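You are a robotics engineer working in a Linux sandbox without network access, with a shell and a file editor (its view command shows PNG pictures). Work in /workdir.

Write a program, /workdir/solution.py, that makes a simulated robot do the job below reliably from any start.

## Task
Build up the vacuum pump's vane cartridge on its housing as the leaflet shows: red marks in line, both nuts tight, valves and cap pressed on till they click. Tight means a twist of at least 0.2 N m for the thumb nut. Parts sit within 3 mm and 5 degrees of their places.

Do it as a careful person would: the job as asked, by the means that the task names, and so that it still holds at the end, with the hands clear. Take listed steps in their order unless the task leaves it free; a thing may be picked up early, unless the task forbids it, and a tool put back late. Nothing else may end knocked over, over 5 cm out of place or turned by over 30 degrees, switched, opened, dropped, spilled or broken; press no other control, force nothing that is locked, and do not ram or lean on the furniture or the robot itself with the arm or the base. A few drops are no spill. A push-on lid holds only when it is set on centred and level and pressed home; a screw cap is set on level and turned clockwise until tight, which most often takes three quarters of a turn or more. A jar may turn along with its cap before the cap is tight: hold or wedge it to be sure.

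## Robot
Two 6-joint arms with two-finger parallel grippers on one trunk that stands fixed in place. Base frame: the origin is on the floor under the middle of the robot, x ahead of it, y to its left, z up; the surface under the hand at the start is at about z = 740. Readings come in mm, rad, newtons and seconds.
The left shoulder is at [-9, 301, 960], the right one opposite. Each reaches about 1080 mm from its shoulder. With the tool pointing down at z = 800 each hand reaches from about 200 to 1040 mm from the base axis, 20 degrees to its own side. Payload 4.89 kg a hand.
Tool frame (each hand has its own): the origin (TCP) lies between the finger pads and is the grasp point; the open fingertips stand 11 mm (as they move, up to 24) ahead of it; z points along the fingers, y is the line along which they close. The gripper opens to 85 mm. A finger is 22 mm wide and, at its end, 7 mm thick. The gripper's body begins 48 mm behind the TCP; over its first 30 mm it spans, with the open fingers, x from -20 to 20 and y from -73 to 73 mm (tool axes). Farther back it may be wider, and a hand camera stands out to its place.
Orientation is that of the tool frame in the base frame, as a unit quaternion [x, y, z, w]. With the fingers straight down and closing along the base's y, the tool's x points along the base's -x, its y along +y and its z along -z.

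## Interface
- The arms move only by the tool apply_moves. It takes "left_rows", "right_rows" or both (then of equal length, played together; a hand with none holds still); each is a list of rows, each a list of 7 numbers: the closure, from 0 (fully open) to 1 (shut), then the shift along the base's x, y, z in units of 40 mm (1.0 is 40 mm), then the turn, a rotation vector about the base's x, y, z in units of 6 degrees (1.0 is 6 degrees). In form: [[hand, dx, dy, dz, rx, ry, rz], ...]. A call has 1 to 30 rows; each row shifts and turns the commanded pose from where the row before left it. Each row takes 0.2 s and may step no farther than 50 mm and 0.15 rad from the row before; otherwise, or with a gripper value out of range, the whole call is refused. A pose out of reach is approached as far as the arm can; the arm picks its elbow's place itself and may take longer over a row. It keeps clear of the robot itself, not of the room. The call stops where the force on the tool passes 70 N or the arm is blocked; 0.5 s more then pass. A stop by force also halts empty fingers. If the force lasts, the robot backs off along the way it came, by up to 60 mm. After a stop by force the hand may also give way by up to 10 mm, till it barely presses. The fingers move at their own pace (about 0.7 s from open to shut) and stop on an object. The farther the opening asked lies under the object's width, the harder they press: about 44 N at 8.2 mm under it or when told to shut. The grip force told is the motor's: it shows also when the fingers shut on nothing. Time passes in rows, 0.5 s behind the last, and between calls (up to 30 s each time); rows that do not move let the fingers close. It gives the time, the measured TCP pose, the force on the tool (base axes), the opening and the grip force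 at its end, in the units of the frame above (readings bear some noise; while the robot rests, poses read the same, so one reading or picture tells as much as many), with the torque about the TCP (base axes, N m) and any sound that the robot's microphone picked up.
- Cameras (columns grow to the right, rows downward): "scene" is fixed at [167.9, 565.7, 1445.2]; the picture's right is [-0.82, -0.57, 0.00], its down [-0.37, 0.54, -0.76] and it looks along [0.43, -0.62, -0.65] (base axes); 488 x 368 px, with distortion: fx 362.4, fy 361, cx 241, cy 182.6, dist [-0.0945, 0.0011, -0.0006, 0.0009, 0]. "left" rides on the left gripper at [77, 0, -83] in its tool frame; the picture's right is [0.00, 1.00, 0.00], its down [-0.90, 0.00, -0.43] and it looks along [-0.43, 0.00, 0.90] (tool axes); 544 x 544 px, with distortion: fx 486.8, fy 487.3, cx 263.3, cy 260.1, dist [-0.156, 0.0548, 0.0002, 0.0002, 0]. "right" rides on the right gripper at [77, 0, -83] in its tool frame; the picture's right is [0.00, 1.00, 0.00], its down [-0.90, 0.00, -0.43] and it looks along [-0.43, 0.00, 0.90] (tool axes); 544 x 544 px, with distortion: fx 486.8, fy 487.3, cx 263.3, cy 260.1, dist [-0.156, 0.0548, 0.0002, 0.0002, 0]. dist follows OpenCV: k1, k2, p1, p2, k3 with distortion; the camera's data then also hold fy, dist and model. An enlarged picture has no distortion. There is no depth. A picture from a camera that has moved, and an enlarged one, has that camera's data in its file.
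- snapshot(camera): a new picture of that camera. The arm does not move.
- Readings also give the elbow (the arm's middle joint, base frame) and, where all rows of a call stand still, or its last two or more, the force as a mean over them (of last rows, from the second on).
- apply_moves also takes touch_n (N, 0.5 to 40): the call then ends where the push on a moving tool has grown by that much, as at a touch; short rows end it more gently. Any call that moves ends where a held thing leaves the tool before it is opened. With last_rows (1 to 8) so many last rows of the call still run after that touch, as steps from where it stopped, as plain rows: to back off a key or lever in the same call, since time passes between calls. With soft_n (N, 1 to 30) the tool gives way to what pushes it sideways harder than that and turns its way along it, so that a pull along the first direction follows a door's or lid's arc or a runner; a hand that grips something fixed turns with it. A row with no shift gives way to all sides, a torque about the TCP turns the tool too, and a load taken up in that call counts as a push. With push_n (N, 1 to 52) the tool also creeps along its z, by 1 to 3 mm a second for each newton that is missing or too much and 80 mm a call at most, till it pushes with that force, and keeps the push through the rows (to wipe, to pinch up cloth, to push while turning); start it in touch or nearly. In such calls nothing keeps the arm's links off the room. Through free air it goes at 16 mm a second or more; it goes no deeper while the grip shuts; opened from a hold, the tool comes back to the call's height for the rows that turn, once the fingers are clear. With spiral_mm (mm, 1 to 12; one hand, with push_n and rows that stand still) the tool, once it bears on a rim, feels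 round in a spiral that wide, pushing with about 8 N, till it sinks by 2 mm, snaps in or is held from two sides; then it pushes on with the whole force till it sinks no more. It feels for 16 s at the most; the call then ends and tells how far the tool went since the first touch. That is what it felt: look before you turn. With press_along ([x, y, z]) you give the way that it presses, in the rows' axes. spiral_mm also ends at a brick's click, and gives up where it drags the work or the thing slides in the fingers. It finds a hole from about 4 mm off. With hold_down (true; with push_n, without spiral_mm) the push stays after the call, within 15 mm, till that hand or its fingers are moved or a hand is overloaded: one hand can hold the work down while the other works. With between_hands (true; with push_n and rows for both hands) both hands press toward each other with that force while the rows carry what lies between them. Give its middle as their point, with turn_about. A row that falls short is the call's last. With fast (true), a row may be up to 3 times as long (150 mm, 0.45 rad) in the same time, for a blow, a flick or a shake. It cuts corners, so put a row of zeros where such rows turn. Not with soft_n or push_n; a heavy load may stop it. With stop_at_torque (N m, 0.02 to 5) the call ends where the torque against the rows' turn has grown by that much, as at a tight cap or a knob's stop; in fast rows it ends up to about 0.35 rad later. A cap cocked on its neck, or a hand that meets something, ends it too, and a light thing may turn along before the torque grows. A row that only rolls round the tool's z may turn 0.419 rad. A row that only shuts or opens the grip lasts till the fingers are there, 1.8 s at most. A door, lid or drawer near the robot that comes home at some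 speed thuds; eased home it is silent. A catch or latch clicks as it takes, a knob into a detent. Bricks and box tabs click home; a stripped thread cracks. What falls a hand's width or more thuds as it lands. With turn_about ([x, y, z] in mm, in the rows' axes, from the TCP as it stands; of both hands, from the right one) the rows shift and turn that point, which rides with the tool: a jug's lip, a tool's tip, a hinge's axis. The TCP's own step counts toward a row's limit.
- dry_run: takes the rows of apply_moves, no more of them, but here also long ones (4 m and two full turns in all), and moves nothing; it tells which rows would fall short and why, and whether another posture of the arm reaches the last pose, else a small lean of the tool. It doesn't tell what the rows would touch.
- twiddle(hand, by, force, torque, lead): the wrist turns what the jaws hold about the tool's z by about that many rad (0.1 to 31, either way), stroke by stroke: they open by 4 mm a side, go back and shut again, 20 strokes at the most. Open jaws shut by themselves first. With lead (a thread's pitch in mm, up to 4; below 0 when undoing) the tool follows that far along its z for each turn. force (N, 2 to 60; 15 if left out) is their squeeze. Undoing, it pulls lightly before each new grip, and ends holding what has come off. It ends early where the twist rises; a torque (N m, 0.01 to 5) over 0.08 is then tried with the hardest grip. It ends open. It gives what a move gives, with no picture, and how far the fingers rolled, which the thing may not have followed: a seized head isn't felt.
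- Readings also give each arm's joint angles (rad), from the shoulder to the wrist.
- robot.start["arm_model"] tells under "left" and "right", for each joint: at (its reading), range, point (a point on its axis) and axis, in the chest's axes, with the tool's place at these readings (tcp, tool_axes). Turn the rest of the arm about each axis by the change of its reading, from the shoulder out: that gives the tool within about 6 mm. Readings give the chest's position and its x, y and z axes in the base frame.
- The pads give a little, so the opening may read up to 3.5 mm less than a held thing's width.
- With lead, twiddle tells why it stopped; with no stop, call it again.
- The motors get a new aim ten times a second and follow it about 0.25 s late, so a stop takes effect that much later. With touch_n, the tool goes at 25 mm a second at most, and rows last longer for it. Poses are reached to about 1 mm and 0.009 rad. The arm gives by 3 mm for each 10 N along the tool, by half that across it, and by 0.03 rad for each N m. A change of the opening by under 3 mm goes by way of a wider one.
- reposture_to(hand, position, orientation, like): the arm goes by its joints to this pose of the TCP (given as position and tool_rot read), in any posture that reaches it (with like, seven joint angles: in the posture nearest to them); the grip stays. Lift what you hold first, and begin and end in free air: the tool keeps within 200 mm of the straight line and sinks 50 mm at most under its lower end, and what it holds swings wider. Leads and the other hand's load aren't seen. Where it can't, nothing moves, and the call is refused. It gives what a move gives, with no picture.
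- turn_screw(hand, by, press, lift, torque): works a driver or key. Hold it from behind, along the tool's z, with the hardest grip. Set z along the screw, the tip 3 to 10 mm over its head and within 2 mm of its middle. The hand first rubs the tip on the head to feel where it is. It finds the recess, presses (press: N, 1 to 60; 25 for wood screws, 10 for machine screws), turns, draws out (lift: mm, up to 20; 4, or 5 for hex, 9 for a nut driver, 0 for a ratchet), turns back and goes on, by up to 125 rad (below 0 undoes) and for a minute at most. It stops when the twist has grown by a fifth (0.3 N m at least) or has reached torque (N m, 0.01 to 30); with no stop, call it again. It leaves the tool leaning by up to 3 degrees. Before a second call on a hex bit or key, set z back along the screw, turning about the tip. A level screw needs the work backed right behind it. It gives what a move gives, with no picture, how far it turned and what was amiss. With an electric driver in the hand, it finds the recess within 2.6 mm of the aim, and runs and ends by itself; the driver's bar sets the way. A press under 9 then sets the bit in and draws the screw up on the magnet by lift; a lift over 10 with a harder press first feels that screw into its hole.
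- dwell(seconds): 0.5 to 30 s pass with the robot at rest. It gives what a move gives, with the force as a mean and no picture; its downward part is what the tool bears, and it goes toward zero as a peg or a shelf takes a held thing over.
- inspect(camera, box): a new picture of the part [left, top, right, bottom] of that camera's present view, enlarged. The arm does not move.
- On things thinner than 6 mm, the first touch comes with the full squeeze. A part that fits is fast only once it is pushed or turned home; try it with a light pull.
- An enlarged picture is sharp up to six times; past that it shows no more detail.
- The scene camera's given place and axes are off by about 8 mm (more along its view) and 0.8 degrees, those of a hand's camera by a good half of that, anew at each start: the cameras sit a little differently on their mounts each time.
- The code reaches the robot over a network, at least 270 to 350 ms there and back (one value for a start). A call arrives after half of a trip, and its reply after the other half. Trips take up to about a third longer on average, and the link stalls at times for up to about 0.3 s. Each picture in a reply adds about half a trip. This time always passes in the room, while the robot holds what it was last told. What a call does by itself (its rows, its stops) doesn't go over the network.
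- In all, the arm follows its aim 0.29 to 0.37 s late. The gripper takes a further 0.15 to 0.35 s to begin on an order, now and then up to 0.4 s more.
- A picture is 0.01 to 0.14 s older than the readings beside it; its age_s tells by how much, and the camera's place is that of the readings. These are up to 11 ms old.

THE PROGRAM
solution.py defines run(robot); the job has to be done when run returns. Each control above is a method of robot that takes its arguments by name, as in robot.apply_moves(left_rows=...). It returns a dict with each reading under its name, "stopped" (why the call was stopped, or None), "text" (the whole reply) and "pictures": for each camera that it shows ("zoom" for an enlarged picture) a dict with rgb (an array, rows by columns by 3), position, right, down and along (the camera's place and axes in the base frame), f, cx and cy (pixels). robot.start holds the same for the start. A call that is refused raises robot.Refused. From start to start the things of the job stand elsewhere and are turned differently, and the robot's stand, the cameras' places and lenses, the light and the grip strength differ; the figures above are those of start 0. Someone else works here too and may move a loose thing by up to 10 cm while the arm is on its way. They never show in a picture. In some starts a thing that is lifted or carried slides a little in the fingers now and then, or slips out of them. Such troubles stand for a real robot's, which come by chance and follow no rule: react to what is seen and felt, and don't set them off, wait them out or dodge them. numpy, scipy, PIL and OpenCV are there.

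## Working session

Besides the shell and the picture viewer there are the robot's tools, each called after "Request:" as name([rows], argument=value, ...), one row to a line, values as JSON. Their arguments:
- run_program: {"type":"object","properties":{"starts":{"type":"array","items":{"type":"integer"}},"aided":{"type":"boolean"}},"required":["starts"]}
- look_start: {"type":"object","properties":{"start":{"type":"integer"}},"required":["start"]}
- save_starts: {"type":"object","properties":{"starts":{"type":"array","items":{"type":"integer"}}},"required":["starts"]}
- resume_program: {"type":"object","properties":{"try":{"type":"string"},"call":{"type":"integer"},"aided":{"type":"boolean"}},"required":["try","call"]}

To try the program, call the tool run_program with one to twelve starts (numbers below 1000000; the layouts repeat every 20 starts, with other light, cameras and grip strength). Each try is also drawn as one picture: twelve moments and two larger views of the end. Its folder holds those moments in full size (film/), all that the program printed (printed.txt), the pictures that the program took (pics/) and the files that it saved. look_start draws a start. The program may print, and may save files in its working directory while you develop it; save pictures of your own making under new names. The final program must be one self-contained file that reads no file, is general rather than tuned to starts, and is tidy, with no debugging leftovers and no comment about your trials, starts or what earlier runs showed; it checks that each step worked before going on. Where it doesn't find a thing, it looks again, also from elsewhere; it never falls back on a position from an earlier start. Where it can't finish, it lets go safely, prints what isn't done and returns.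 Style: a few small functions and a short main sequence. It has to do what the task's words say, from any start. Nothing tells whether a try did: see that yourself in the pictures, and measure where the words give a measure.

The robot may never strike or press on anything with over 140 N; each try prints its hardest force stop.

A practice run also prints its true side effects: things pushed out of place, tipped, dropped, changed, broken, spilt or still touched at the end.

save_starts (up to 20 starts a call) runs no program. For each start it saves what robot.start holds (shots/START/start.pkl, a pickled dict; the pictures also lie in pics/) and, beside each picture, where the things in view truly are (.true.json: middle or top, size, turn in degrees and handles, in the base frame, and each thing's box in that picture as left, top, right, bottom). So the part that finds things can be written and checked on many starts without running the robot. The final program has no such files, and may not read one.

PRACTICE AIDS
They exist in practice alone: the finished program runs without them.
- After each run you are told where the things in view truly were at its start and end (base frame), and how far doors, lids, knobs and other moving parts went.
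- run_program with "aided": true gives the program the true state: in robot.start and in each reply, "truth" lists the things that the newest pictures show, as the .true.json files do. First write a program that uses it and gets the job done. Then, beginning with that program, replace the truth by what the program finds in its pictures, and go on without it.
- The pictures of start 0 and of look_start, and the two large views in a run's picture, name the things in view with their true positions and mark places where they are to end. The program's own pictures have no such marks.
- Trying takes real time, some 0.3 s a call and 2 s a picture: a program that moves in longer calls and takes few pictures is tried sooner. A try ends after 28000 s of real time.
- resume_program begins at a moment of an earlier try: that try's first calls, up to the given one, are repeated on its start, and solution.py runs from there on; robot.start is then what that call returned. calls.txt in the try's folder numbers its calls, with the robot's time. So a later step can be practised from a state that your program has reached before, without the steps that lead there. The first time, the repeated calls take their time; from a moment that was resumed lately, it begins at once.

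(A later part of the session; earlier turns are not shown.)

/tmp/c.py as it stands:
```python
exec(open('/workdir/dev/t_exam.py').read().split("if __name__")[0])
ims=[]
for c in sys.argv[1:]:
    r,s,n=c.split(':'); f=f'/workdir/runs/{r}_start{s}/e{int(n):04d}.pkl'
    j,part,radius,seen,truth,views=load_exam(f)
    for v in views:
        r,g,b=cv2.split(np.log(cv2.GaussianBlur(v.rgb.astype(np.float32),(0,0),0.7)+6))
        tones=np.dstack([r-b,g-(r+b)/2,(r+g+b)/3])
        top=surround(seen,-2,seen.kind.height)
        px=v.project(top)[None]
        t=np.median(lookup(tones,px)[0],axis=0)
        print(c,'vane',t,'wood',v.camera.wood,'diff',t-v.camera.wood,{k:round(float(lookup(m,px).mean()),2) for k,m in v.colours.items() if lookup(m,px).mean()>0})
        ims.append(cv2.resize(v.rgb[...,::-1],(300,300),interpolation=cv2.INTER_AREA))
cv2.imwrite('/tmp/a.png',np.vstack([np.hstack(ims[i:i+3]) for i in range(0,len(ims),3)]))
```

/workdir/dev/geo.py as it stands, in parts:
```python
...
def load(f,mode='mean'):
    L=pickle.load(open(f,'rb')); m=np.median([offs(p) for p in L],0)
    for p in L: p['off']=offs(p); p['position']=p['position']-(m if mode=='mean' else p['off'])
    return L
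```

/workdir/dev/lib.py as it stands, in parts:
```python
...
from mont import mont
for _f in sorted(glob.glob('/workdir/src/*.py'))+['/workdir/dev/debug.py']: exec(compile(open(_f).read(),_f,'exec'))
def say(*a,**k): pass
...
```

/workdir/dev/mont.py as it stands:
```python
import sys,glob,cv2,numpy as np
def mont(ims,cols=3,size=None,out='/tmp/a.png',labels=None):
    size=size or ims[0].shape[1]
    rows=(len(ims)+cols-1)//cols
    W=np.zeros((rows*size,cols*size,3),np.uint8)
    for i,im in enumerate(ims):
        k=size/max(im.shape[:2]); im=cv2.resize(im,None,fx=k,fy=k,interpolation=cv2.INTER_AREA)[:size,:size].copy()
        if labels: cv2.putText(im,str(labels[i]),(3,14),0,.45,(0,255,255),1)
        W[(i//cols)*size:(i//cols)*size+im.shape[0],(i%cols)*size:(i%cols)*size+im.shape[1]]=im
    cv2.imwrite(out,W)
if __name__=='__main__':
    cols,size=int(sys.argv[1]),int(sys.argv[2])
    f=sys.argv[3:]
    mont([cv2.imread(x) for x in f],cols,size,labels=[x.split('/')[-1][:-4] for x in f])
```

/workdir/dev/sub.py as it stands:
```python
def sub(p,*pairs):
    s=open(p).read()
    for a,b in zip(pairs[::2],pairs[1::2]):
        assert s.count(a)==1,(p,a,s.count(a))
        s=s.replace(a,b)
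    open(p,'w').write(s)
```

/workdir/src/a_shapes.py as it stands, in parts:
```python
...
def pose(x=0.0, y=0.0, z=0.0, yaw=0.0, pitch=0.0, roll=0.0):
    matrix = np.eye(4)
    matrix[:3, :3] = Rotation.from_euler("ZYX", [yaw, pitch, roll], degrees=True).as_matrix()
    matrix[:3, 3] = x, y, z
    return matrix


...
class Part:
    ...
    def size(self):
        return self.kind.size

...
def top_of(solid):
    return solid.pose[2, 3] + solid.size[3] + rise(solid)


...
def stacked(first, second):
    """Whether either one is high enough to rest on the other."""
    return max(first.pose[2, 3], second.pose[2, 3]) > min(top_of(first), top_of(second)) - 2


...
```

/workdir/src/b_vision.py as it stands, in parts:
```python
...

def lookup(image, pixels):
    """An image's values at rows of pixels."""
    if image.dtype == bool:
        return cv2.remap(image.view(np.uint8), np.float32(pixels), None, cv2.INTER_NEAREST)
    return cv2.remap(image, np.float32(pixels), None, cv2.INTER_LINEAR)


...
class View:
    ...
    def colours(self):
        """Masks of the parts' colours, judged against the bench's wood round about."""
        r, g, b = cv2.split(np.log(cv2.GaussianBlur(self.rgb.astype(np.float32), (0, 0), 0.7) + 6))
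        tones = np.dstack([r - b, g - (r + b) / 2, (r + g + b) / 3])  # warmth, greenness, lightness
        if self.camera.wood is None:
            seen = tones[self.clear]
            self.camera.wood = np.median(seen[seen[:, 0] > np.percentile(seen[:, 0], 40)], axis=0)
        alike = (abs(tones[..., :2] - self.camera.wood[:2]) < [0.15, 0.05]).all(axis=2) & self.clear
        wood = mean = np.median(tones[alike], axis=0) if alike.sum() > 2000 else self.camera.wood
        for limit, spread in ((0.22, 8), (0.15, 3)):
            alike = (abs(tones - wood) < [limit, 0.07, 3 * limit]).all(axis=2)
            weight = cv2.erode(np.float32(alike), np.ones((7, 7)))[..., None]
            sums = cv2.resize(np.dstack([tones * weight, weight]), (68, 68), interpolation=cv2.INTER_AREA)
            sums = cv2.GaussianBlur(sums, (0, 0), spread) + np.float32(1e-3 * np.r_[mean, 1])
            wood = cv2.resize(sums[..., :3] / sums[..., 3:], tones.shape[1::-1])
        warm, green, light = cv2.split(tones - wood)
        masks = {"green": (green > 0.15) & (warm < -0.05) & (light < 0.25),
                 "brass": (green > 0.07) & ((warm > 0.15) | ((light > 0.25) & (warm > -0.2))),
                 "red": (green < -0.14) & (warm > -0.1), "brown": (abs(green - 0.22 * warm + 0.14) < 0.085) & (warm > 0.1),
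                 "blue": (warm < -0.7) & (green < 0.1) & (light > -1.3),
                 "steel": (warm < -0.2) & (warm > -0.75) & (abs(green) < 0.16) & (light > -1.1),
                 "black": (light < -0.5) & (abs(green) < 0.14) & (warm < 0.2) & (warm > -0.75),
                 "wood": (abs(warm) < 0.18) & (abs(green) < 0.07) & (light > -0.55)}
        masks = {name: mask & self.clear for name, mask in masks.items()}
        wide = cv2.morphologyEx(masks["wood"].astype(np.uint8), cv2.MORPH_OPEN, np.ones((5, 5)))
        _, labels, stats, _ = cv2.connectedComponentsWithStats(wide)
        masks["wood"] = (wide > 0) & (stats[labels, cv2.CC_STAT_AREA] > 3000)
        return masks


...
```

```bash
cd /workdir; export OMP_NUM_THREADS=1 OPENBLAS_NUM_THREADS=1; cat > /tmp/e.py <<'E'
exec(open('dev/sub.py').read())
sub('src/b_vision.py',
"""            alike = (abs(tones - wood) < [limit, 0.07, 3 * limit]).all(axis=2)
""","""            alike = (abs(tones - wood) < [limit, 0.07, 3 * limit]).all(axis=2) & ((tones - mean) @ BROWNNESS < 0.08)
""",
'''"brown": (abs(green - 0.22 * warm + 0.14) < 0.085) & (warm > 0.1),''','''"brown": (abs((tones - wood) @ BROWNNESS - 0.14) < 0.085) & (warm > 0.1),''',
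"""def lookup(image, pixels):""","""BROWNNESS = np.array([0.22, -1, 0])  # of warmth, greenness and lightness: what shade does not change


def lookup(image, pixels):""")
sub('src/a_shapes.py',
'''    return max(first.pose[2, 3], second.pose[2, 3]) > min(top_of(first), top_of(second)) - 2
''','''    return abs(first.pose[2, 3] - second.pose[2, 3]) > max(6, min(first, second, key=top_of).size[3] - 2)
''')
E
python3 /tmp/e.py; python3 /tmp/c.py 017:128:318 017:134:89 | cut -c1-150
cat > /tmp/cmp.py <<'E'
import sys,glob,pickle,numpy as np,time
def env(d):
    g={}
    for f in sorted(glob.glob(d+'/*.py')): exec(compile(open(f).read(),f,'exec'),g)
    return g
A,B=env('/workdir/dev/src_v5'),env('/workdir/src')
fs=sorted(glob.glob('/workdir/runs/01[67]_*/v*.pkl'))[::4]
res=[]
for f in fs:
    label,pic,err,scale,off,wood=pickle.load(open(f,'rb'))[:6]
    m=[]
    for g in (A,B):
        c=g['Camera'](); c.error,c.scale,c.offset,c.wood=err,scale,off,wood
        m.append(g['View'](pic,c).colours)
    d={k:float((m[0][k]^m[1][k]).mean()) for k in m[0]}
    k=max(d,key=d.get); res.append((d[k],k,f[14:],label,float(m[0][k].mean()),float(m[1][k].mean())))
res.sort(reverse=True); print(len(res),np.percentile([r[0] for r in res],[50,90,99]))
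for r in res[:14]: print('%.3f %s %s %s %.2f %.2f'%r)
E
time python3 /tmp/cmp.py
```

```text
017:128:318 vane [ 0.75 -0.    4.43] wood [0.43 0.06 4.8 ] diff [ 0.32 -0.06 -0.37] {'brown': 1.0}
017:128:318 vane [ 0.73 -0.    4.4 ] wood [0.43 0.06 4.8 ] diff [ 0.3  -0.06 -0.39] {'brown': 1.0}
017:128:318 vane [ 0.62 -0.03  4.59] wood [0.43 0.06 4.8 ] diff [ 0.18 -0.09 -0.21] {'brown': 1.0}
017:134:89 vane [0.73 0.02 4.49] wood [0.43 0.09 4.8 ] diff [ 0.29 -0.06 -0.31] {'brown': 1.0}
017:134:89 vane [0.73 0.03 4.21] wood [0.43 0.09 4.8 ] diff [ 0.29 -0.06 -0.59] {'brown': 1.0}
017:134:89 vane [0.62 0.01 4.62] wood [0.43 0.09 4.8 ] diff [ 0.19 -0.08 -0.17] {'brown': 1.0}
571 [0.00773816 0.04173538 0.13185858]
0.174 steel 016_start110/v065.pkl in hand 0.67 0.82
0.174 steel 016_start100/v117.pkl in hand 0.62 0.78
0.166 steel 016_start110/v049.pkl in hand 0.66 0.82
0.153 steel 016_start110/v081.pkl in hand 0.67 0.80
0.138 wood 016_start101/v046.pkl in hand 0.50 0.36
0.135 steel 016_start110/v089.pkl in hand 0.69 0.80
0.131 steel 016_start113/v067.pkl in hand 0.23 0.36
0.128 wood 016_start102/v044.pkl in hand 0.48 0.35
0.124 steel 016_start110/v085.pkl in hand 0.70 0.80
0.121 steel 016_start100/v013.pkl look 0.51 0.63
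0.116 steel 016_start110/v061.pkl in hand 0.71 0.80
0.111 wood 016_start112/v013.pkl look 0.31 0.20
0.105 steel 016_start110/v013.pkl look 0.45 0.55
0.104 steel 016_start110/v045.pkl in hand 0.73 0.81
real	2m25.756s
user	2m14.484s
sys	0m6.515s
```

```bash
cd /workdir; ls dev; cat dev/t_mock.py | head -60
```

```text
base.py
cal.pkl
cmp_ex.py
collect.py
debug.py
exp_head.py
geo.py
harness.py
lib.py
log.sh
maps
mont.py
prep.py
raw.py
solution_run010.py
src_v1
src_v2
src_v3
src_v4
src_v5
sub.py
t_clue.py
t_det.py
t_exam.py
t_explan.py
t_exshow.py
t_exstat.py
t_hand.py
t_house.py
t_joint.py
t_look.py
t_map.py
t_mock.py
t_mock_drop.py
t_plan.py
t_plan2.py
t_shape.py
t_show.py
t_slot.py
t_slot2.py
t_slot3.py
t_top.py
exec(open('/workdir/dev/lib.py').read())
def say(*a,**k):
    if VERB: print(f'{R.t:.0f}s',*a)
VERB=len(sys.argv)>2
class Mock(FakeRobot):
    def __init__(s,k):
        super().__init__(k); s.t=0; s.n=0; s.T={}; s.w={'left':85.3,'right':85.3}; s.obj=0
        for h in s.w:
            s.T[h]=pose(*s.start[h+'_position']); s.T[h][:3,:3]=Rotation.from_quat(s.start[h+'_tool_rot']).as_matrix()
    def rep(s,text='',stopped=None):
        r={'text':text,'stopped':stopped,'t':s.t}; s.n+=1
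        for h in s.w: r[h+'_position']=s.T[h][:3,3].copy(); r[h+'_tool_rot']=Rotation.from_matrix(s.T[h][:3,:3]).as_quat(); r[h+'_width']=s.w[h]
        return r
    def apply_moves(s,left_rows=None,right_rows=None,**o):
        h='left' if left_rows else 'right'; rows=left_rows or right_rows
        assert 0<len(rows)<=30
        for r in rows:
            assert np.linalg.norm(r[1:4])*40<=50.01 and np.radians(np.linalg.norm(r[4:])*6)<=.15 and 0<=r[0]<=1,r
            s.T[h]=nudged(s.T[h],np.array(r[1:4])*40,np.array(r[4:])*6)
            w=85.3*(1-r[0]); s.w[h]=max(w,s.obj-1) 
            if w>s.obj>0 and s.closed: s.obj=0
            s.closed=w<s.obj
            s.t+=max(.2,np.linalg.norm(r[1:4])*40/25*('touch_n' in o))
        s.t+=.95
        return s.rep('snap' if o.get('touch_n',0)>20 else '')
    def pic(s,h):
        c=s.T[h]@MOUNT; s.t+=.6
        return dict(rgb=np.zeros((544,544,3),np.uint8),f=486.,cx=272.,cy=272.,position=c[:3,3],right=c[:3,0],down=c[:3,1],along=c[:3,2])
    def snapshot(s,camera): return {'pictures':{camera:s.pic(camera)}}
    def inspect(s,camera,box): assert box[0]>=0 and box[2]<=544; return {'pictures':{'zoom':s.pic(camera)}}
    def twiddle(s,hand,**k): s.t+=50; s.obj=0; s.w[hand]=33; return s.rep('','the twist at the wrist rose to the torque asked for')
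k=sys.argv[1]; d=glob.glob(f'runs/00[78]_start{k}')[0]
V,T,H=calibrated_log(d); R=Mock(k); R.closed=False
j=Job(R); j.bench=b=Bench(H,V)
for a in j.arms: a.housing=H
for v in V: b.observe(v,j.wanted())
for v in calibrated_log(d,True): b.search_top(v,b.flange,[SHORT_VANE])
shows_colour=lambda *a:True; identify=lambda v,f,g:Part(f[0],g,.8)
Bench.observe=Bench.search_top=Bench.watch_rotor=lambda *a:None
refind=lambda v,k,g,*a:Part(k,g,.8); fit=lambda v,k,g,*a:Part(k,g,.8); find_over=lambda v,k,g,*a:Part(k,g,.8)
Job.examine=lambda s,p,r:(print("examine",p.kind.name,round(p.score,2)),p)[1]
_pick=Job.pick
def pick(s,part,grip): R.obj=grip.width; R.closed=False; _pick(s,part,grip)
Job.pick=pick
t0=time.time()
for st in STEPS:
    t=R.t;n=R.n;c=time.time(); j.complete(j.todo[0]); j.todo.pop(0); print(st.kind.name,j.arm.side,f'{R.t-t:.0f}s',R.n-n,f'cpu {time.time()-c:.1f}')
j.withdraw(); print(R.t,R.n)
```

```bash
cd /workdir; cat dev/t_map.py; cat build.sh
```

```text
exec(open('/workdir/dev/lib.py').read())
import multiprocessing as mp, resource
def one(d):
    k=int(d.split('start')[1]); T=[time.process_time()]; M=[]
    def tick(): T.append(time.process_time()); M.append(resource.getrusage(0).ru_maxrss//1024)
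    A=replay_views(d); V=A[:8]+A[13:18]; tick()
    h=strongest([p for v in V[:8] for p in housings(v,740.)])[0]; tick()
    H=calibrate(A[8:13],h.pose); L=calibrate(A[18:],H.pose); tick()
    j=Job(FakeRobot(k%20)); j.bench=b=Bench(H.pose,V); tick()
    j.arms[0].housing,j.arms[1].housing=H.pose,L.pose
    for v in V+A[8:13]+A[18:]: b.observe(v,j.wanted())
    tick()
    for v in A[8:13]+A[18:]: b.search_top(v,b.flange,[SHORT_VANE])
    tick()
    s=f"{k}: R {H.pose[:3,3]} L {L.pose[:3,3]} t {np.diff(T).round()} mem {M}\n   "
    for kd in dict.fromkeys(j.wanted()):
        if len(b.parts_of(kd))!=j.wanted().count(kd): s+=f"{kd.name} {[(round(float(p.score),2),*p.pose[:3,3].astype(int).tolist()) for p in b.parts_of(kd)]}; "
    import os; os.makedirs('/workdir/dev/maps',exist_ok=True); os.chdir('/workdir/dev/maps'); _CALLS[0]=k; checkpoint(j); os.chdir('/workdir')
    return s+' clutter '+str([(*c.pose[:2,3].astype(int).tolist(),int(2*c.size[0]),int(2*c.size[1])) for c in b.clutter if c.pose[1,3]<270])
with mp.Pool(2,maxtasksperchild=1) as P:
    for s in P.imap(one,[sorted(glob.glob(f'runs/*_start{k}'))[-1] for k in sys.argv[1:]]): print(s,flush=True)
#!/bin/sh
cd /workdir; cat src/*.py > solution.py
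if [ "$1" = final ]; then sed -i -E '/^ *(say|checkpoint)\(/d' solution.py; else cat dev/debug.py >> solution.py; fi
[ "$1" = drop ] && cat dev/harness.py >> solution.py
python3 -c "exec(open('solution.py').read())"
```

```bash
cd /workdir; export OMP_NUM_THREADS=1 OPENBLAS_NUM_THREADS=1; time python3 dev/t_map.py 120 121 123 125 126 128 134 138 | cut -c1-330; ./build.sh
```

```text
120: R [716.71 -59.34 779.09] L [716.44 -60.54 779.54] t [ 1.  4.  6.  5. 23. 13.] mem [89, 171, 186, 206, 217, 217]
   short vane [(0.69, 653, -1, 739), (0.66, 628, -102, 739), (0.57, 756, -65, 751)];  clutter []
121: R [715.09 -60.07 779.11] L [715.61 -59.24 779.85] t [ 1.  5.  5.  6. 22. 12.] mem [89, 172, 180, 206, 216, 216]
   exhaust valve [(0.92, 689, -160, 739), (0.83, 637, 7, 739), (0.43, 557, 404, 739)];  clutter []
123: R [716.91241514 -60.65425507 779.76998117] L [715.60700116 -61.09203527 780.07497731] t [ 1.  5.  6.  4. 16. 10.] mem [89, 181, 196, 214, 229, 229]
    clutter []
125: R [715.24554946 -60.2782054  778.93775714] L [715.37435464 -58.95694836 780.77963288] t [ 1.  5.  6.  5. 18. 10.] mem [89, 180, 193, 221, 224, 224]
    clutter []
126: R [715.15713364 -60.04563385 779.31756819] L [716.42808274 -58.93119022 780.3189954 ] t [ 0.  4.  6.  6. 18. 11.] mem [89, 181, 197, 221, 224, 224]
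    clutter []
128: R [715.82682474 -58.90178621 778.93981502] L [716.97851753 -60.26382645 779.76824627] t [ 0.  4.  6.  5. 21. 11.] mem [89, 182, 190, 220, 225, 225]
   tall rotor [(0.8, 902, 221, 738), (0.63, 776, -46, 738)]; short rotor []; short vane [(0.74, 657, -147, 738), (0.64, 591, -133, 738), (0.57, 748, -81, 750)];  clutter []
134: R [ 715.4379024  -158.619025    779.11368514] L [ 716.8904039  -159.10422759  780.30894816] t [ 1.  5.  6.  6. 23.  7.] mem [89, 178, 194, 210, 229, 229]
    clutter []
138: R [ 716.99390506 -109.64898283  779.48441576] L [ 715.91581715 -110.739229    780.09416831] t [ 1.  5.  6.  4. 16.  7.] mem [89, 180, 189, 221, 225, 225]
    clutter []
real	3m11.273s
user	5m59.158s
sys	0m8.056s
```

```bash
cd /workdir; export OMP_NUM_THREADS=1 OPENBLAS_NUM_THREADS=1; grep " parts " runs/017_start128/printed.txt | cut -c1-900; sed 's#/workdir/src/#/workdir/dev/src_v5/#' dev/lib.py > /tmp/lib_old.py; sed 's#/workdir/dev/lib.py#/tmp/lib_old.py#' dev/t_map.py > /tmp/t_map_old.py; python3 /tmp/t_map_old.py 128 120 | cut -c1-300
```

```text
c48 84s parts [('dowel pin', 762, -224, 1.0), ('dowel pin', 762, -296, 1.0), ('bearing cap', 652, -52, 0.94), ('exhaust valve', 617, -302, 0.91), ('tall vane', 726, -206, 0.9), ('tall vane', 726, -242, 0.9), ('exhaust valve', 667, -350, 0.9), ('end cover', 408, -284, 0.9), ('tall stator', 515, 144, 0.88), ('middle plate', 528, 258, 0.87), ('short stator', 670, 105, 0.85), ('thumb nut', 804, -423, 0.83), ('tall rotor', 900, 221, 0.81), ('spacer collar', 679, -201, 0.8), ('shaft seal', 529, -244, 0.77), ('short vane', 656, -147, 0.73), ('short rotor', 778, -43, 0.72), ('spacer collar', 599, -92, 0.68), ('thumb nut', 804, -135, 0.66), ('short vane', 591, -135, 0.65)] 
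128: R [715.83 -58.9  778.94] L [716.98 -60.26 779.77] t [ 1.  5.  7.  4. 21.  9.] mem [89, 165, 188, 210, 213, 214]
   tall rotor [(0.8, 902, 221, 738), (0.63, 776, -46, 738)]; short rotor []; short vane [(0.74, 657, -147, 738), (0.64, 591, -133, 738), (0.57, 748, -81, 750)];  clutter []
120: R [716.71 -59.34 779.09] L [716.44 -60.54 779.54] t [ 1.  4.  7.  4. 19.  9.] mem [89, 165, 187, 197, 210, 213]
   short vane [(0.69, 653, -1, 739), (0.66, 628, -102, 739), (0.57, 756, -65, 751)];  clutter []
```

Request:
run_program(starts=[145,146,148,151,154,156,157,159,158,147,150,155])

```text
start 145: the program ran to its end; ended at 1364 s after 481 calls; force stops 0; side effects: none; picture: runs/018_start145/film.png
truly, at the start (base frame, mm): shaft seal middle [625.0, -279.0, 744.0], turned 165.0 degrees; tall rotor middle [519.0, 7.0, 752.0], turned -121.0 degrees; tall stator middle [631.0, 125.0, 752.0], turned -7.0 degrees; tall vane middle [728.0, -206.0, 764.0], turned -90.0 degrees; tall vane middle [728.0, -242.0, 764.0], turned -90.0 degrees; short rotor middle [612.0, -72.0, 748.0], turned 9.0 degrees; short stator middle [440.0, -101.0, 748.0], turned -138.0 degrees; short vane middle [603.0, -442.0, 748.0], turned -41.0 degrees; short vane middle [490.0, -384.0, 748.0], turned -5.0 degrees; middle plate middle [745.0, 113.0, 745.0], turned -75.0 degrees; end cover middle [546.0, -163.0, 749.0], turned 96.0 degrees; dowel pin middle [764.0, -224.0, 794.0], turned -90.0 degrees; spacer collar middle [577.0, -11.0, 745.0], turned -177.0 degrees; dowel pin middle [764.0, -296.0, 794.0], turned -90.0 degrees; spacer collar middle [617.0, -209.0, 745.0], turned 32.0 degrees; thumb nut middle [917.0, -351.0, 747.0], turned -124.0 degrees
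truly, at the end (base frame, mm): tall rotor middle [716.0, -60.0, 792.0], turned -91.0 degrees; tall stator middle [716.0, -60.0, 792.0], turned -90.0 degrees; short stator middle [716.0, -60.0, 822.0], turned -90.0 degrees; middle plate middle [716.0, -59.0, 809.0], turned -90.0 degrees; end cover middle [716.0, -60.0, 839.0], turned -90.0 degrees; dowel pin middle [696.0, -34.0, 810.0], turned -70.0 degrees; spacer collar middle [716.0, -96.0, 847.0], turned 165.0 degrees; dowel pin middle [696.0, -86.0, 810.0], turned -81.0 degrees; spacer collar middle [716.0, -23.0, 847.0], turned 28.0 degrees; thumb nut middle [716.0, -97.0, 859.0], turned -101.0 degrees; exhaust valve middle [735.0, -43.0, 848.0], turned -129.0 degrees; thumb nut middle [716.0, -23.0, 859.0], turned 180.0 degrees; exhaust valve middle [735.0, -77.0, 848.0], turned 105.0 degrees; bearing cap middle [716.0, -60.0, 848.0], turned 167.0 degrees
] 
c434 1272s lowered 0.91 
c435 1274s   ! apply_moves  [('heard', 'snap')] 
c435 1274s pressed 22 869.40 1 
c439 1282s check bearing cap True [ 0.41 -0.23  0.6 ] 0.00 0.94 [v41]
c439 1282s rotor [ 0.32 -0.04] -0.54 
c439 1282s == step 18 exhaust valve 
c441 1290s plan (7, 7, 7, 12) [ 547.74 -359.65  739.73] -0.00 right plain direct 
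c443 1294s look exhaust valve 12 right [ 547.74 -359.65  739.73] [ 0.44 -0.22  0.  ] 0.98 [v42]
c450 1303s gripped 14.00 room 6.00 grip [ 7.   0.  30.2] 0 27.00 slip [-0.26 -0.06  0.57] 
c456 1314s off by [ 0.03  0.48 -0.25] [ 0.02  0.46 -0.16] 
c457 1316s lowered 1.00 
c458 1318s   ! apply_moves  [('heard', 'snap')] 
c458 1318s pressed 22 872.30 1 
c462 1324s check exhaust valve True [ 0.2   0.27 -0.12] 0.00 0.94 [v43]
c462 1324s rotor [ 0.32 -0.04] -0.54 
c462 1324s == step 19 exhaust valve 
c464 1330s plan (7, 7, 7, 12) [ 514.13 -278.81  739.73] -0.00 right plain direct 
c466 1336s look exhaust valve 12 right [ 514.13 -278.81  739.73] [ 0.54 -0.02  0.  ] 0.96 [v44]
c471 1342s gripped 13.90 room 6.00 grip [ 7.   0.  30.2] 0 27.00 slip [ 0.09 -0.5  -1.03] 
c474 1350s off by [-0.41 -0.01  1.  ] [-0.11 -0.    0.11] 
c475 1352s lowered 1.10 
c476 1354s   ! apply_moves  [('heard', 'snap')] 
c476 1354s pressed 22 870.90 1 
c480 1360s check exhaust valve True [0.32 0.13 0.26] 0.00 0.90 [v45]
c480 1360s rotor [ 0.32 -0.04] -0.54 
c481 1364s cpu 128.02 
............................................................................................................................................................................................................................................................................................................................................................................................................................................................................................................................................................................................................................................................................................................................................................................................................................................................................................................................................................................................................................................................................................................................................

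start 146: the program ran to its end; ended at 1301 s after 438 calls; force stops 0; side effects: none; picture: runs/018_start146/film.png
truly, at the start (base frame, mm): shaft seal middle [662.0, -268.0, 744.0], turned 11.0 degrees; tall rotor middle [806.0, 231.0, 752.0], turned -76.0 degrees; tall stator middle [498.0, 202.0, 752.0], turned 66.0 degrees; tall vane middle [728.0, -206.0, 764.0], turned -90.0 degrees; tall vane middle [728.0, -242.0, 764.0], turned -90.0 degrees; short rotor middle [623.0, -5.0, 748.0], turned 110.0 degrees; short stator middle [736.0, 308.0, 748.0], turned 8.0 degrees; short vane middle [792.0, -10.0, 748.0], turned 79.0 degrees; short vane middle [556.0, -74.0, 748.0], turned -109.0 degrees; middle plate middle [637.0, 153.0, 745.0], turned 121.0 degrees; end cover middle [502.0, 47.0, 749.0], turned -162.0 degrees; dowel pin middle [764.0, -224.0, 794.0], turned -90.0 degrees; spacer collar middle [583.0, -246.0, 745.0], turned -106.0 degrees; dowel pin middle [764.0, -296.0, 794.0], turned -90.0 degrees; spacer collar middle [582.0, -154.0, 745.0], turned 104.0 degrees; thumb nut middle [605.0, -287.0, 747.0], turned 95.0 degrees
truly, at the end (base frame, mm): tall stator middle [716.0, -59.0, 792.0], turned -90.0 degrees; short stator middle [716.0, -59.0, 822.0], turned -90.0 degrees; short vane middle [716.0, -46.0, 822.0], turned -91.0 degrees; middle plate middle [716.0, -60.0, 809.0], turned -90.0 degrees; end cover middle [716.0, -60.0, 839.0], turned -90.0 degrees; dowel pin middle [695.0, -34.0, 810.0], turned -70.0 degrees; spacer collar middle [716.0, -97.0, 847.0], turned -105.0 degrees; dowel pin middle [695.0, -86.0, 810.0], turned -80.0 degrees; spacer collar middle [716.0, -22.0, 847.0], turned 94.0 degrees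; thumb nut middle [716.0, -97.0, 859.0], turned 84.0 degrees; exhaust valve middle [735.0, -77.0, 848.0], turned 136.0 degrees; thumb nut middle [716.0, -23.0, 859.0], turned 159.0 degrees; exhaust valve middle [735.0, -43.0, 848.0], turned -36.0 degrees; bearing cap middle [716.0, -60.0, 848.0], turned -46.0 degrees; spreader disc middle [576.0, 400.0, 745.0], turned -90.0 degrees; paper cartridge middle [676.0, 400.0, 766.0], turned -90.0 degrees
6s check bearing cap True [ 0.39 -0.22  0.3 ] 0.00 0.96 [v41]
c399 1206s rotor [ 0.3  -0.13] -0.75 
c399 1206s == step 18 exhaust valve 
c401 1214s plan (7, 7, 7, 12) [ 630.04 -104.31  739.97] -0.00 right plain direct 
c403 1222s look exhaust valve 12 right [ 630.04 -104.31  739.97] [0.15 0.68 0.  ] 0.94 [v42]
c408 1229s gripped 13.80 room 6.00 grip [ 7.  -0.  30.2] 0 27.00 slip [-0.08 -0.73  0.53] 
c412 1238s off by [-0.35 -0.1  -0.43] [-0.12 -0.22 -0.2 ] 
c413 1240s lowered 4.10 
c414 1246s wiggled [-0.27  0.34  0.8 ] [ 0.22 -0.12 -0.2 ] 
c415 1248s   ! apply_moves  [('heard', 'snap')] 
c415 1248s pressed 22 872.30 1 
c419 1254s check exhaust valve True [ 0.06  0.04 -0.14] 0.00 0.96 [v43]
c419 1254s rotor [ 0.3  -0.13] -0.75 
c419 1254s == step 19 exhaust valve 
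c421 1261s plan (7, 7, 7, 12) [ 624.03 -219.56  739.97] -0.00 right plain direct 
c423 1267s look exhaust valve 12 right [ 624.03 -219.56  739.97] [0.45 0.35 0.  ] 0.97 [v44]
c426 1272s gripped 13.50 room 6.00 grip [ 7.   0.  30.2] 0 27.00 slip [-0.32  0.29  0.33] 
c430 1280s off by [-0.36 -0.36 -0.33] [ 0.   -0.23 -0.04] 
c431 1282s lowered 4.80 
c432 1289s wiggled [-0.58 -0.06  1.1 ] [ 0.   -0.46 -0.04] 
c433 1291s   ! apply_moves  [('heard', 'snap')] 
c433 1291s pressed 22 872.60 1 
c437 1297s check exhaust valve True [ 0.27 -0.03  0.14] 0.00 0.91 [v45]
c437 1297s rotor [ 0.3  -0.13] -0.75 
c438 1301s cpu 106.08 
............................................................................................................................................................................................................................................................................................................................................................................................................................................................................................................................................................................................................................................................................................................................................................................................................................................................................................................................................................................................................................................................................................................................................

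start 148: the program ran to its end; ended at 1328 s after 431 calls; force stops 0; side effects: none; picture: runs/018_start148/film.png
truly, at the start (base frame, mm): shaft seal middle [531.0, -244.0, 744.0], turned -42.0 degrees; tall rotor middle [903.0, 222.0, 752.0], turned -56.0 degrees; tall stator middle [516.0, 145.0, 752.0], turned -138.0 degrees; tall vane middle [728.0, -206.0, 764.0], turned -90.0 degrees; tall vane middle [728.0, -242.0, 764.0], turned -90.0 degrees; short rotor middle [779.0, -43.0, 748.0], turned -112.0 degrees; short stator middle [672.0, 106.0, 748.0], turned -19.0 degrees; short vane middle [593.0, -135.0, 748.0], turned -91.0 degrees; short vane middle [657.0, -147.0, 748.0], turned -154.0 degrees; middle plate middle [529.0, 259.0, 745.0], turned -7.0 degrees; end cover middle [410.0, -284.0, 749.0], turned -123.0 degrees; dowel pin middle [764.0, -224.0, 794.0], turned -90.0 degrees; spacer collar middle [599.0, -92.0, 745.0], turned 93.0 degrees; dowel pin middle [764.0, -296.0, 794.0], turned -90.0 degrees; spacer collar middle [681.0, -201.0, 745.0], turned 18.0 degrees; thumb nut middle [805.0, -134.0, 747.0], turned 107.0 degrees
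truly, at the end (base frame, mm): tall stator middle [716.0, -59.0, 792.0], turned -90.0 degrees; short stator middle [716.0, -59.0, 822.0], turned -90.0 degrees; middle plate middle [716.0, -60.0, 809.0], turned -90.0 degrees; end cover middle [716.0, -59.0, 839.0], turned -90.0 degrees; dowel pin middle [696.0, -34.0, 810.0], turned -71.0 degrees; spacer collar middle [716.0, -97.0, 847.0], turned 77.0 degrees; dowel pin middle [696.0, -85.0, 810.0], turned -80.0 degrees; spacer collar middle [717.0, -23.0, 847.0], turned 11.0 degrees; thumb nut middle [716.0, -97.0, 859.0], turned 69.0 degrees; exhaust valve middle [735.0, -76.0, 848.0], turned 16.0 degrees; thumb nut middle [716.0, -23.0, 859.0], turned -170.0 degrees; exhaust valve middle [735.0, -42.0, 848.0], turned 107.0 degrees; bearing cap middle [716.0, -59.0, 848.0], turned -66.0 degrees; spreader disc middle [576.0, 400.0, 745.0], turned -90.0 degrees; paper cartridge middle [676.0, 400.0, 766.0], turned -90.0 degrees; filter lid middle [676.0, 495.0, 754.0], turned 90.0 degrees
ves  [('heard', 'snap')] 
c389 1234s pressed 22 868.60 1 
c393 1242s check bearing cap True [-0.16 -0.06  0.04] 0.00 0.93 [v39]
c393 1242s rotor [ 0.32 -0.38] 0.16 
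c393 1242s == step 18 exhaust valve 
c395 1249s plan (7, 7, 7, 12) [ 618.9  -301.24  739.49] -0.00 right plain direct 
c397 1254s look exhaust valve 12 right [ 618.9  -301.24  739.49] [ 0.37 -0.36  0.  ] 0.95 [v40]
c400 1259s gripped 13.50 room 6.00 grip [ 7.   0.  30.2] 0 27.00 slip [0.67 0.23 0.51] 
c406 1271s off by [ 0.66 -0.05  0.35] [-0.11  0.34  0.3 ] 
c407 1273s lowered 4.50 
c408 1280s wiggled [0.04 0.05 1.  ] [-0.    0.23  0.3 ] 
c409 1282s   ! apply_moves  [('heard', 'snap')] 
c409 1282s pressed 22 872.20 1 
c413 1288s check exhaust valve True [-0.08  0.03 -0.45] 0.00 0.87 [v41]
c413 1288s rotor [ 0.32 -0.38] 0.16 
c413 1288s == step 19 exhaust valve 
c415 1294s plan (7, 7, 7, 12) [ 668.27 -349.87  739.49] -0.00 right plain direct 
c417 1299s look exhaust valve 12 right [ 668.27 -349.87  739.49] [0.46 0.21 0.  ] 0.98 [v42]
c421 1305s gripped 13.50 room 6.00 grip [ 7.   0.  30.2] 0 27.00 slip [ 0.29 -0.19 -0.49] 
c424 1313s off by [-0.4  -0.11 -0.4 ] [ 0.23  0.   -0.16] 
c425 1315s lowered 0.70 
c426 1317s   ! apply_moves  [('heard', 'snap')] 
c426 1317s pressed 22 870.50 1 
c430 1323s check exhaust valve True [ 0.02  0.18 -0.08] 0.00 0.91 [v43]
c430 1323s rotor [ 0.32 -0.38] 0.16 
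c431 1328s cpu 140.43 
............................................................................................................................................................................................................................................................................................................................................................................................................................................................................................................................................................................................................................................................................................................................................................................................................................................................................................................................................................................................................................................................................................................................................

start 151: the program ran to its end; ended at 1362 s after 442 calls; force stops 0; side effects: none; picture: runs/018_start151/film.png
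truly, at the start (base frame, mm): shaft seal middle [538.0, -449.0, 744.0], turned 35.0 degrees; tall rotor middle [796.0, -46.0, 752.0], turned -93.0 degrees; tall stator middle [479.0, -192.0, 752.0], turned -85.0 degrees; tall vane middle [728.0, -256.0, 764.0], turned -90.0 degrees; tall vane middle [728.0, -292.0, 764.0], turned -90.0 degrees; short rotor middle [713.0, 25.0, 748.0], turned -94.0 degrees; short stator middle [539.0, 70.0, 748.0], turned -170.0 degrees; short vane middle [643.0, -43.0, 748.0], turned -37.0 degrees; short vane middle [854.0, -367.0, 748.0], turned 140.0 degrees; middle plate middle [621.0, 195.0, 745.0], turned 120.0 degrees; end cover middle [614.0, -144.0, 749.0], turned 169.0 degrees; dowel pin middle [764.0, -274.0, 794.0], turned -90.0 degrees; spacer collar middle [779.0, -189.0, 745.0], turned -149.0 degrees; dowel pin middle [764.0, -346.0, 794.0], turned -90.0 degrees; spacer collar middle [697.0, -360.0, 745.0], turned -148.0 degrees; thumb nut middle [740.0, -479.0, 747.0], turned -150.0 degrees
truly, at the end (base frame, mm): tall stator middle [716.0, -110.0, 792.0], turned -90.0 degrees; short rotor middle [716.0, -110.0, 822.0], turned -90.0 degrees; short stator middle [716.0, -109.0, 822.0], turned -90.0 degrees; short vane middle [716.0, -124.0, 822.0], turned 92.0 degrees; middle plate middle [716.0, -109.0, 809.0], turned -90.0 degrees; end cover middle [716.0, -109.0, 839.0], turned -90.0 degrees; dowel pin middle [695.0, -84.0, 810.0], turned -70.0 degrees; spacer collar middle [715.0, -147.0, 847.0], turned -145.0 degrees; dowel pin middle [695.0, -136.0, 810.0], turned -80.0 degrees; spacer collar middle [716.0, -72.0, 847.0], turned -148.0 degrees; thumb nut middle [716.0, -73.0, 859.0], turned -156.0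 degrees; exhaust valve middle [735.0, -93.0, 848.0], turned 33.0 degrees; thumb nut middle [716.0, -147.0, 859.0], turned 144.0 degrees; exhaust valve middle [735.0, -127.0, 848.0], turned 53.0 degrees; bearing cap middle [716.0, -109.0, 848.0], turned 1.0 degrees; spreader disc middle [576.0, 350.0, 745.0], turned -90.0 degrees
.38] 
c397 1264s lowered 1.30 
c398 1267s   ! apply_moves  [('heard', 'snap')] 
c398 1267s pressed 22 869.70 1 
c402 1275s check bearing cap True [-0.38 -0.04 -0.02] 0.00 0.94 [v41]
c402 1275s rotor [ 0.1  -0.02] -0.19 
c402 1275s == step 18 exhaust valve 
c404 1283s plan (7, 7, 7, 12) [ 580.24 -206.77  739.4 ] -0.00 right plain direct 
c406 1290s look exhaust valve 12 right [ 580.24 -206.77  739.4 ] [0.1  0.59 0.  ] 0.92 [v42]
c411 1298s gripped 13.90 room 6.00 grip [ 7.  -0.  30.2] 0 27.00 slip [ 0.52  0.09 -0.5 ] 
c415 1307s off by [-0.24 -0.23 -0.33] [-0.24 -0.22 -0.18] 
c416 1309s lowered 0.60 
c417 1311s   ! apply_moves  [('heard', 'snap')] 
c417 1311s pressed 22 870.60 1 
c421 1317s check exhaust valve True [-0.27  0.09 -0.2 ] 0.00 0.93 [v43]
c421 1317s rotor [ 0.1  -0.02] -0.19 
c421 1317s == step 19 exhaust valve 
c423 1324s plan (7, 7, 7, 12) [ 633.47 -283.18  739.4 ] -0.00 right plain direct 
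c425 1330s look exhaust valve 12 right [ 633.47 -283.18  739.4 ] [0.59 0.19 0.  ] 0.96 [v44]
c429 1336s gripped 14.00 room 6.00 grip [ 7.   0.  30.2] 0 27.00 slip [-0.28 -0.41  0.31] 
c435 1347s off by [ 0.17  0.63 -0.19] [-0.    0.11 -0.13] 
c436 1348s lowered 0.30 
c437 1351s   ! apply_moves  [('heard', 'snap')] 
c437 1351s pressed 22 871.20 1 
c441 1357s check exhaust valve True [-0.12  0.15 -0.28] 0.00 0.88 [v45]
c441 1357s rotor [ 0.1  -0.02] -0.19 
c442 1362s cpu 120.96 
............................................................................................................................................................................................................................................................................................................................................................................................................................................................................................................................................................................................................................................................................................................................................................................................................................................................................................................................................................................................................................................................................................................................................

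start 154: the program ran to its end; ended at 1609 s after 527 calls; force stops 1, the hardest at 72 N; side effects: vp valve1 is still touched; picture: runs/018_start154/film.png
truly, at the start (base frame, mm): shaft seal middle [602.0, -333.0, 744.0], turned 58.0 degrees; tall rotor middle [680.0, 61.0, 752.0], turned 68.0 degrees; tall stator middle [574.0, 27.0, 752.0], turned 11.0 degrees; tall vane middle [728.0, -306.0, 764.0], turned -90.0 degrees; tall vane middle [728.0, -342.0, 764.0], turned -90.0 degrees; short rotor middle [742.0, 58.0, 748.0], turned 110.0 degrees; short stator middle [722.0, -37.0, 748.0], turned 92.0 degrees; short vane middle [594.0, -282.0, 748.0], turned -15.0 degrees; short vane middle [639.0, -111.0, 748.0], turned 104.0 degrees; middle plate middle [730.0, 158.0, 745.0], turned 37.0 degrees; end cover middle [504.0, -85.0, 749.0], turned 163.0 degrees; dowel pin middle [764.0, -324.0, 794.0], turned -90.0 degrees; spacer collar middle [548.0, -395.0, 745.0], turned -176.0 degrees; dowel pin middle [764.0, -396.0, 794.0], turned -90.0 degrees; spacer collar middle [551.0, -310.0, 745.0], turned 84.0 degrees; thumb nut middle [624.0, -402.0, 747.0], turned 11.0 degrees
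truly, at the end (base frame, mm): tall stator middle [716.0, -160.0, 792.0], turned -90.0 degrees; short rotor middle [716.0, -159.0, 822.0], turned 90.0 degrees; short stator middle [716.0, -160.0, 822.0], turned -90.0 degrees; middle plate middle [716.0, -160.0, 809.0], turned -90.0 degrees; end cover middle [716.0, -160.0, 839.0], turned -90.0 degrees; dowel pin middle [696.0, -134.0, 810.0], turned -108.0 degrees; spacer collar middle [716.0, -196.0, 847.0], turned -153.0 degrees; dowel pin middle [696.0, -186.0, 810.0], turned -70.0 degrees; spacer collar middle [716.0, -122.0, 847.0], turned 65.0 degrees; thumb nut middle [716.0, -123.0, 859.0], turned -3.0 degrees; exhaust valve middle [735.0, -143.0, 848.0], turned 127.0 degrees; thumb nut middle [716.0, -197.0, 859.0], turned -11.0 degrees; exhaust valve middle [442.0, -366.0, 1056.0], turned -40.0 degrees; bearing cap middle [716.0, -160.0, 848.0], turned -124.0 degrees; spreader disc middle [576.0, 300.0, 745.0], turned -90.0 degrees; paper cartridge middle [676.0, 300.0, 766.0], turned -90.0 degrees
d', 'pop')] 
c504 1548s off by [-0.56  0.07  0.46] [ 0.01 -0.34 -0.18] 
c505 1549s   ! apply_moves stopped in row 4 (right hand): the force on the tool changed by as much as was asked; the commanded pose now l [('heard', 'snap')] 
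c505 1549s lowered 4.60 
c506 1556s wiggled [0.16 0.24 4.6 ] [-0.2  -0.58 -0.18] 
c507 1563s wiggled [0.06 0.24 4.6 ] [-0.2  -0.7  -0.18] 
c508 1570s wiggled [0.06 0.24 4.6 ] [-0.08 -0.81 -0.18] 
c509 1571s   ! apply_moves stopped in row 2 (right hand): the held thing left the tool; the commanded pose is now the measured one [('heard', 'pop')] 
the exhaust valve has left the fingers
c509 1571s recover [ 741.7 -174.   900.4] 4.10 
c513 1576s check exhaust valve False [ 0.2   0.02 -0.07] 0.00 0.94 [v48]
c515 1583s plan (7, 7, 7, 12) [ 734.82 -177.14  841.63] -90.00 right plain direct 
c517 1589s look exhaust valve 12 right [ 734.82 -177.14  841.63] [-0.07 -0.08  0.  ] 0.99 [v49]
c521 1595s   ! apply_moves  [('heard', 'snap')] 
c521 1595s gripped 13.60 room 2.49 grip [ 7.  -0.  30.2] 0 22.00 slip [-0.21  0.24 -0.33] 
c522 1596s lowered 0.23 
c523 1599s pressed 22 871.80 0 
c524 1601s pressed 34 871.90 0 
Stopped, as 46 is not a number from 0.5 to 40. Not done: exhaust valve.
c526 1604s   ! apply_moves stopped in row 5 (right hand): the force on the tool passed its limit at 72 N (the readings are from after the [('heard', 'pop')] 
c527 1608s cpu 189.43 
............................................................................................................................................................................................................................................................................................................................................................................................................................................................................................................................................................................................................................................................................................................................................................................................................................................................................................................................................................................................................................................................................................................................................

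start 156: the program ran to its end; ended at 1248 s after 412 calls; force stops 0; side effects: none; picture: runs/018_start156/film.png
truly, at the start (base frame, mm): shaft seal middle [596.0, -224.0, 744.0], turned -13.0 degrees; tall rotor middle [776.0, 227.0, 752.0], turned 18.0 degrees; tall stator middle [690.0, -123.0, 752.0], turned -69.0 degrees; tall vane middle [828.0, -206.0, 764.0], turned -90.0 degrees; tall vane middle [828.0, -242.0, 764.0], turned -90.0 degrees; short rotor middle [571.0, 30.0, 748.0], turned -85.0 degrees; short stator middle [660.0, 134.0, 748.0], turned -118.0 degrees; short vane middle [662.0, -222.0, 748.0], turned 155.0 degrees; short vane middle [898.0, -128.0, 748.0], turned 6.0 degrees; middle plate middle [779.0, 65.0, 745.0], turned 77.0 degrees; end cover middle [559.0, -98.0, 749.0], turned -124.0 degrees; dowel pin middle [864.0, -224.0, 794.0], turned -90.0 degrees; spacer collar middle [676.0, -260.0, 745.0], turned -167.0 degrees; dowel pin middle [864.0, -296.0, 794.0], turned -90.0 degrees; spacer collar middle [929.0, -355.0, 745.0], turned 162.0 degrees; thumb nut middle [646.0, 44.0, 747.0], turned 140.0 degrees
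truly, at the end (base frame, mm): tall stator middle [816.0, -60.0, 792.0], turned -90.0 degrees; short stator middle [816.0, -60.0, 822.0], turned -90.0 degrees; middle plate middle [816.0, -60.0, 809.0], turned -90.0 degrees; end cover middle [816.0, -60.0, 839.0], turned -90.0 degrees; dowel pin middle [796.0, -34.0, 810.0], turned -70.0 degrees; spacer collar middle [816.0, -23.0, 847.0], turned -166.0 degrees; dowel pin middle [796.0, -86.0, 810.0], turned -80.0 degrees; spacer collar middle [816.0, -97.0, 847.0], turned 177.0 degrees; thumb nut middle [816.0, -97.0, 859.0], turned 88.0 degrees; exhaust valve middle [835.0, -43.0, 848.0], turned 156.0 degrees; thumb nut middle [816.0, -23.0, 859.0], turned -132.0 degrees; exhaust valve middle [835.0, -77.0, 848.0], turned 113.0 degrees; bearing cap middle [816.0, -60.0, 848.0], turned 78.0 degrees; spreader disc middle [676.0, 400.0, 745.0], turned -90.0 degrees
0.08 0.31] 
c368 1151s lowered 0.70 
c369 1153s   ! apply_moves  [('heard', 'snap')] 
c369 1153s pressed 22 867.30 1 
c373 1162s check bearing cap True [ 0.18 -0.2   0.66] 0.00 0.95 [v38]
c373 1162s rotor [-0.18  0.68] 0.49 
c373 1162s == step 18 exhaust valve 
c375 1169s plan (7, 7, 7, 12) [ 606.94 -413.76  739.4 ] -0.00 right plain direct 
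c377 1174s look exhaust valve 12 right [ 606.94 -413.76  739.4 ] [ 0.45 -0.06  0.  ] 0.95 [v39]
c381 1181s gripped 13.60 room 6.00 grip [ 7.   0.  30.2] 0 27.00 slip [-0.01  0.61 -0.1 ] 
c386 1192s off by [-0.52  0.22 -0.11] [-0.   -0.11  0.05] 
c387 1194s lowered 0.60 
c388 1196s   ! apply_moves  [('heard', 'snap')] 
c388 1196s pressed 22 870.90 1 
c392 1202s check exhaust valve True [0.03 0.02 0.16] 0.00 0.96 [v40]
c392 1202s rotor [-0.18  0.68] 0.49 
c392 1202s == step 19 exhaust valve 
c394 1208s plan (7, 7, 7, 12) [ 859.69 -396.87  739.4 ] -0.00 right plain direct 
c396 1215s look exhaust valve 12 right [ 859.69 -396.87  739.4 ] [0.07 0.31 0.  ] 0.97 [v41]
c400 1221s gripped 13.80 room 6.00 grip [ 7.   0.  30.2] 0 27.00 slip [ 0.3  -0.28  0.4 ] 
c405 1232s off by [ 0.02 -0.25 -1.13] [ 0.12 -0.22  0.03] 
c406 1234s lowered 1.30 
c407 1236s   ! apply_moves  [('heard', 'snap')] 
c407 1236s pressed 22 872.10 1 
c411 1242s check exhaust valve True [0.19 0.05 0.39] 0.00 0.89 [v42]
c411 1242s rotor [-0.18  0.68] 0.49 
c412 1248s cpu 111.06 
............................................................................................................................................................................................................................................................................................................................................................................................................................................................................................................................................................................................................................................................................................................................................................................................................................................................................................................................................................................................................................................................................................................................................

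start 157: the program ran to its end; ended at 1068 s after 431 calls; force stops 0; side effects: none; picture: runs/018_start157/film.png
truly, at the start (base frame, mm): shaft seal middle [517.0, -179.0, 744.0], turned -140.0 degrees; tall rotor middle [588.0, 203.0, 752.0], turned 68.0 degrees; tall stator middle [557.0, 107.0, 752.0], turned 118.0 degrees; tall vane middle [728.0, -206.0, 764.0], turned -90.0 degrees; tall vane middle [728.0, -242.0, 764.0], turned -90.0 degrees; short rotor middle [733.0, 270.0, 748.0], turned 142.0 degrees; short stator middle [655.0, 77.0, 748.0], turned 86.0 degrees; short vane middle [728.0, -137.0, 748.0], turned -73.0 degrees; short vane middle [625.0, -211.0, 748.0], turned -25.0 degrees; middle plate middle [924.0, 215.0, 745.0], turned 3.0 degrees; end cover middle [578.0, -46.0, 749.0], turned 94.0 degrees; dowel pin middle [764.0, -224.0, 794.0], turned -90.0 degrees; spacer collar middle [665.0, -282.0, 745.0], turned 45.0 degrees; dowel pin middle [764.0, -296.0, 794.0], turned -90.0 degrees; spacer collar middle [602.0, -294.0, 745.0], turned -131.0 degrees; thumb nut middle [375.0, -295.0, 747.0], turned 64.0 degrees
truly, at the end (base frame, mm): tall rotor middle [716.0, -60.0, 792.0], turned 90.0 degrees; tall stator middle [716.0, -60.0, 792.0], turned -90.0 degrees; tall vane middle [717.0, -75.0, 792.0], turned -90.0 degrees; short rotor middle [733.0, 270.0, 748.0], turned 142.0 degrees; short stator middle [655.0, 77.0, 748.0], turned 86.0 degrees; short vane middle [625.0, -211.0, 748.0], turned -25.0 degrees; middle plate middle [962.0, 198.0, 745.0], turned 2.0 degrees; end cover middle [578.0, -46.0, 749.0], turned 94.0 degrees; dowel pin middle [764.0, -224.0, 794.0], turned -90.0 degrees; spacer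 collar middle [665.0, -282.0, 745.0], turned 45.0 degrees; dowel pin middle [764.0, -296.0, 794.0], turned -90.0 degrees; spacer collar middle [602.0, -294.0, 745.0], turned -131.0 degrees; thumb nut middle [375.0, -295.0, 747.0], turned 64.0 degrees; exhaust valve middle [511.0, -78.0, 746.0], turned 57.0 degrees; thumb nut middle [651.0, -439.0, 747.0], turned -83.0 degrees; exhaust valve middle [800.0, -250.0, 746.0], turned 31.0 degrees
03 987s examined middle plate [922.28 200.12 744.48] 32.00 10.00 [962.4  198.54 744.48] 0 1.06 [e403] T:[]
c409 1002s postures [(57, 0.54, 0)] 
c409 1002s colour [0.0, 0.54, 0.0] 0.54 
c409 1002s examined middle plate [962.4  198.54 744.48] 8 10.00 [962.31 198.56 744.48] 0 0.87 [e409] T:[]
c409 1002s plan (48.0, 29.0, 11.0, 10.0) [962.31 198.56 739.48] 2.67 left None None 
there is no room to take the middle plate
c409 1002s recover [758.3 182.1 905.8] 85.30 
c413 1017s search middle plate [] [] [v49]
c415 1020s search middle plate [] [] [v50]
c417 1025s search middle plate [] [[931.0, 205.0, 744.0]] [v51]
c424 1040s postures [(75, 0.58, 0)] 
c424 1040s colour [0.0, 0.83, 0.0] 0.83 
c424 1040s examined middle plate [924.45 199.73 744.48] 32.00 10.00 [962.2  198.3  744.48] 0 1.06 [e424] T:[]
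c430 1055s postures [(58, 0.55, 0)] 
c430 1055s colour [0.0, 0.54, 0.0] 0.54 
c430 1055s examined middle plate [962.2  198.3  744.48] 8 10.00 [962.19 198.66 744.48] 0 0.88 [e430] T:[]
c430 1055s plan (48.0, 29.0, 11.0, 10.0) [962.19 198.66 739.48] 2.65 left None None 
there is no room to take the middle plate
Stopped, as the middle plate could not be set in its place. Not done: middle plate, short rotor, short stator, short vane, short vane, end cover, dowel pin, dowel pin, spacer collar, spacer collar, thumb nut, thumb nut, bearing cap, exhaust valve, exhaust valve.
c431 1068s cpu 273.42 
............................................................................................................................................................................................................................................................................................................................................................................................................................................................................................................................................................................................................................................................................................................................................................................................................................................................................................................................................................................................................................................................................................................................................

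start 159: the program ran to its end; ended at 1395 s after 436 calls; force stops 0; side effects: none; picture: runs/018_start159/film.png
truly, at the start (base frame, mm): shaft seal middle [623.0, -274.0, 744.0], turned -107.0 degrees; tall rotor middle [684.0, 23.0, 752.0], turned 159.0 degrees; tall stator middle [450.0, 91.0, 752.0], turned -20.0 degrees; tall vane middle [728.0, -256.0, 764.0], turned -90.0 degrees; tall vane middle [728.0, -292.0, 764.0], turned -90.0 degrees; short rotor middle [684.0, 111.0, 748.0], turned -88.0 degrees; short stator middle [584.0, 36.0, 748.0], turned -172.0 degrees; short vane middle [618.0, -326.0, 748.0], turned -69.0 degrees; short vane middle [757.0, -466.0, 748.0], turned -28.0 degrees; middle plate middle [719.0, 269.0, 745.0], turned 175.0 degrees; end cover middle [615.0, -73.0, 749.0], turned -32.0 degrees; dowel pin middle [764.0, -274.0, 794.0], turned -90.0 degrees; spacer collar middle [445.0, -237.0, 745.0], turned -68.0 degrees; dowel pin middle [764.0, -346.0, 794.0], turned -90.0 degrees; spacer collar middle [564.0, -300.0, 745.0], turned 145.0 degrees; thumb nut middle [446.0, -337.0, 747.0], turned -142.0 degrees
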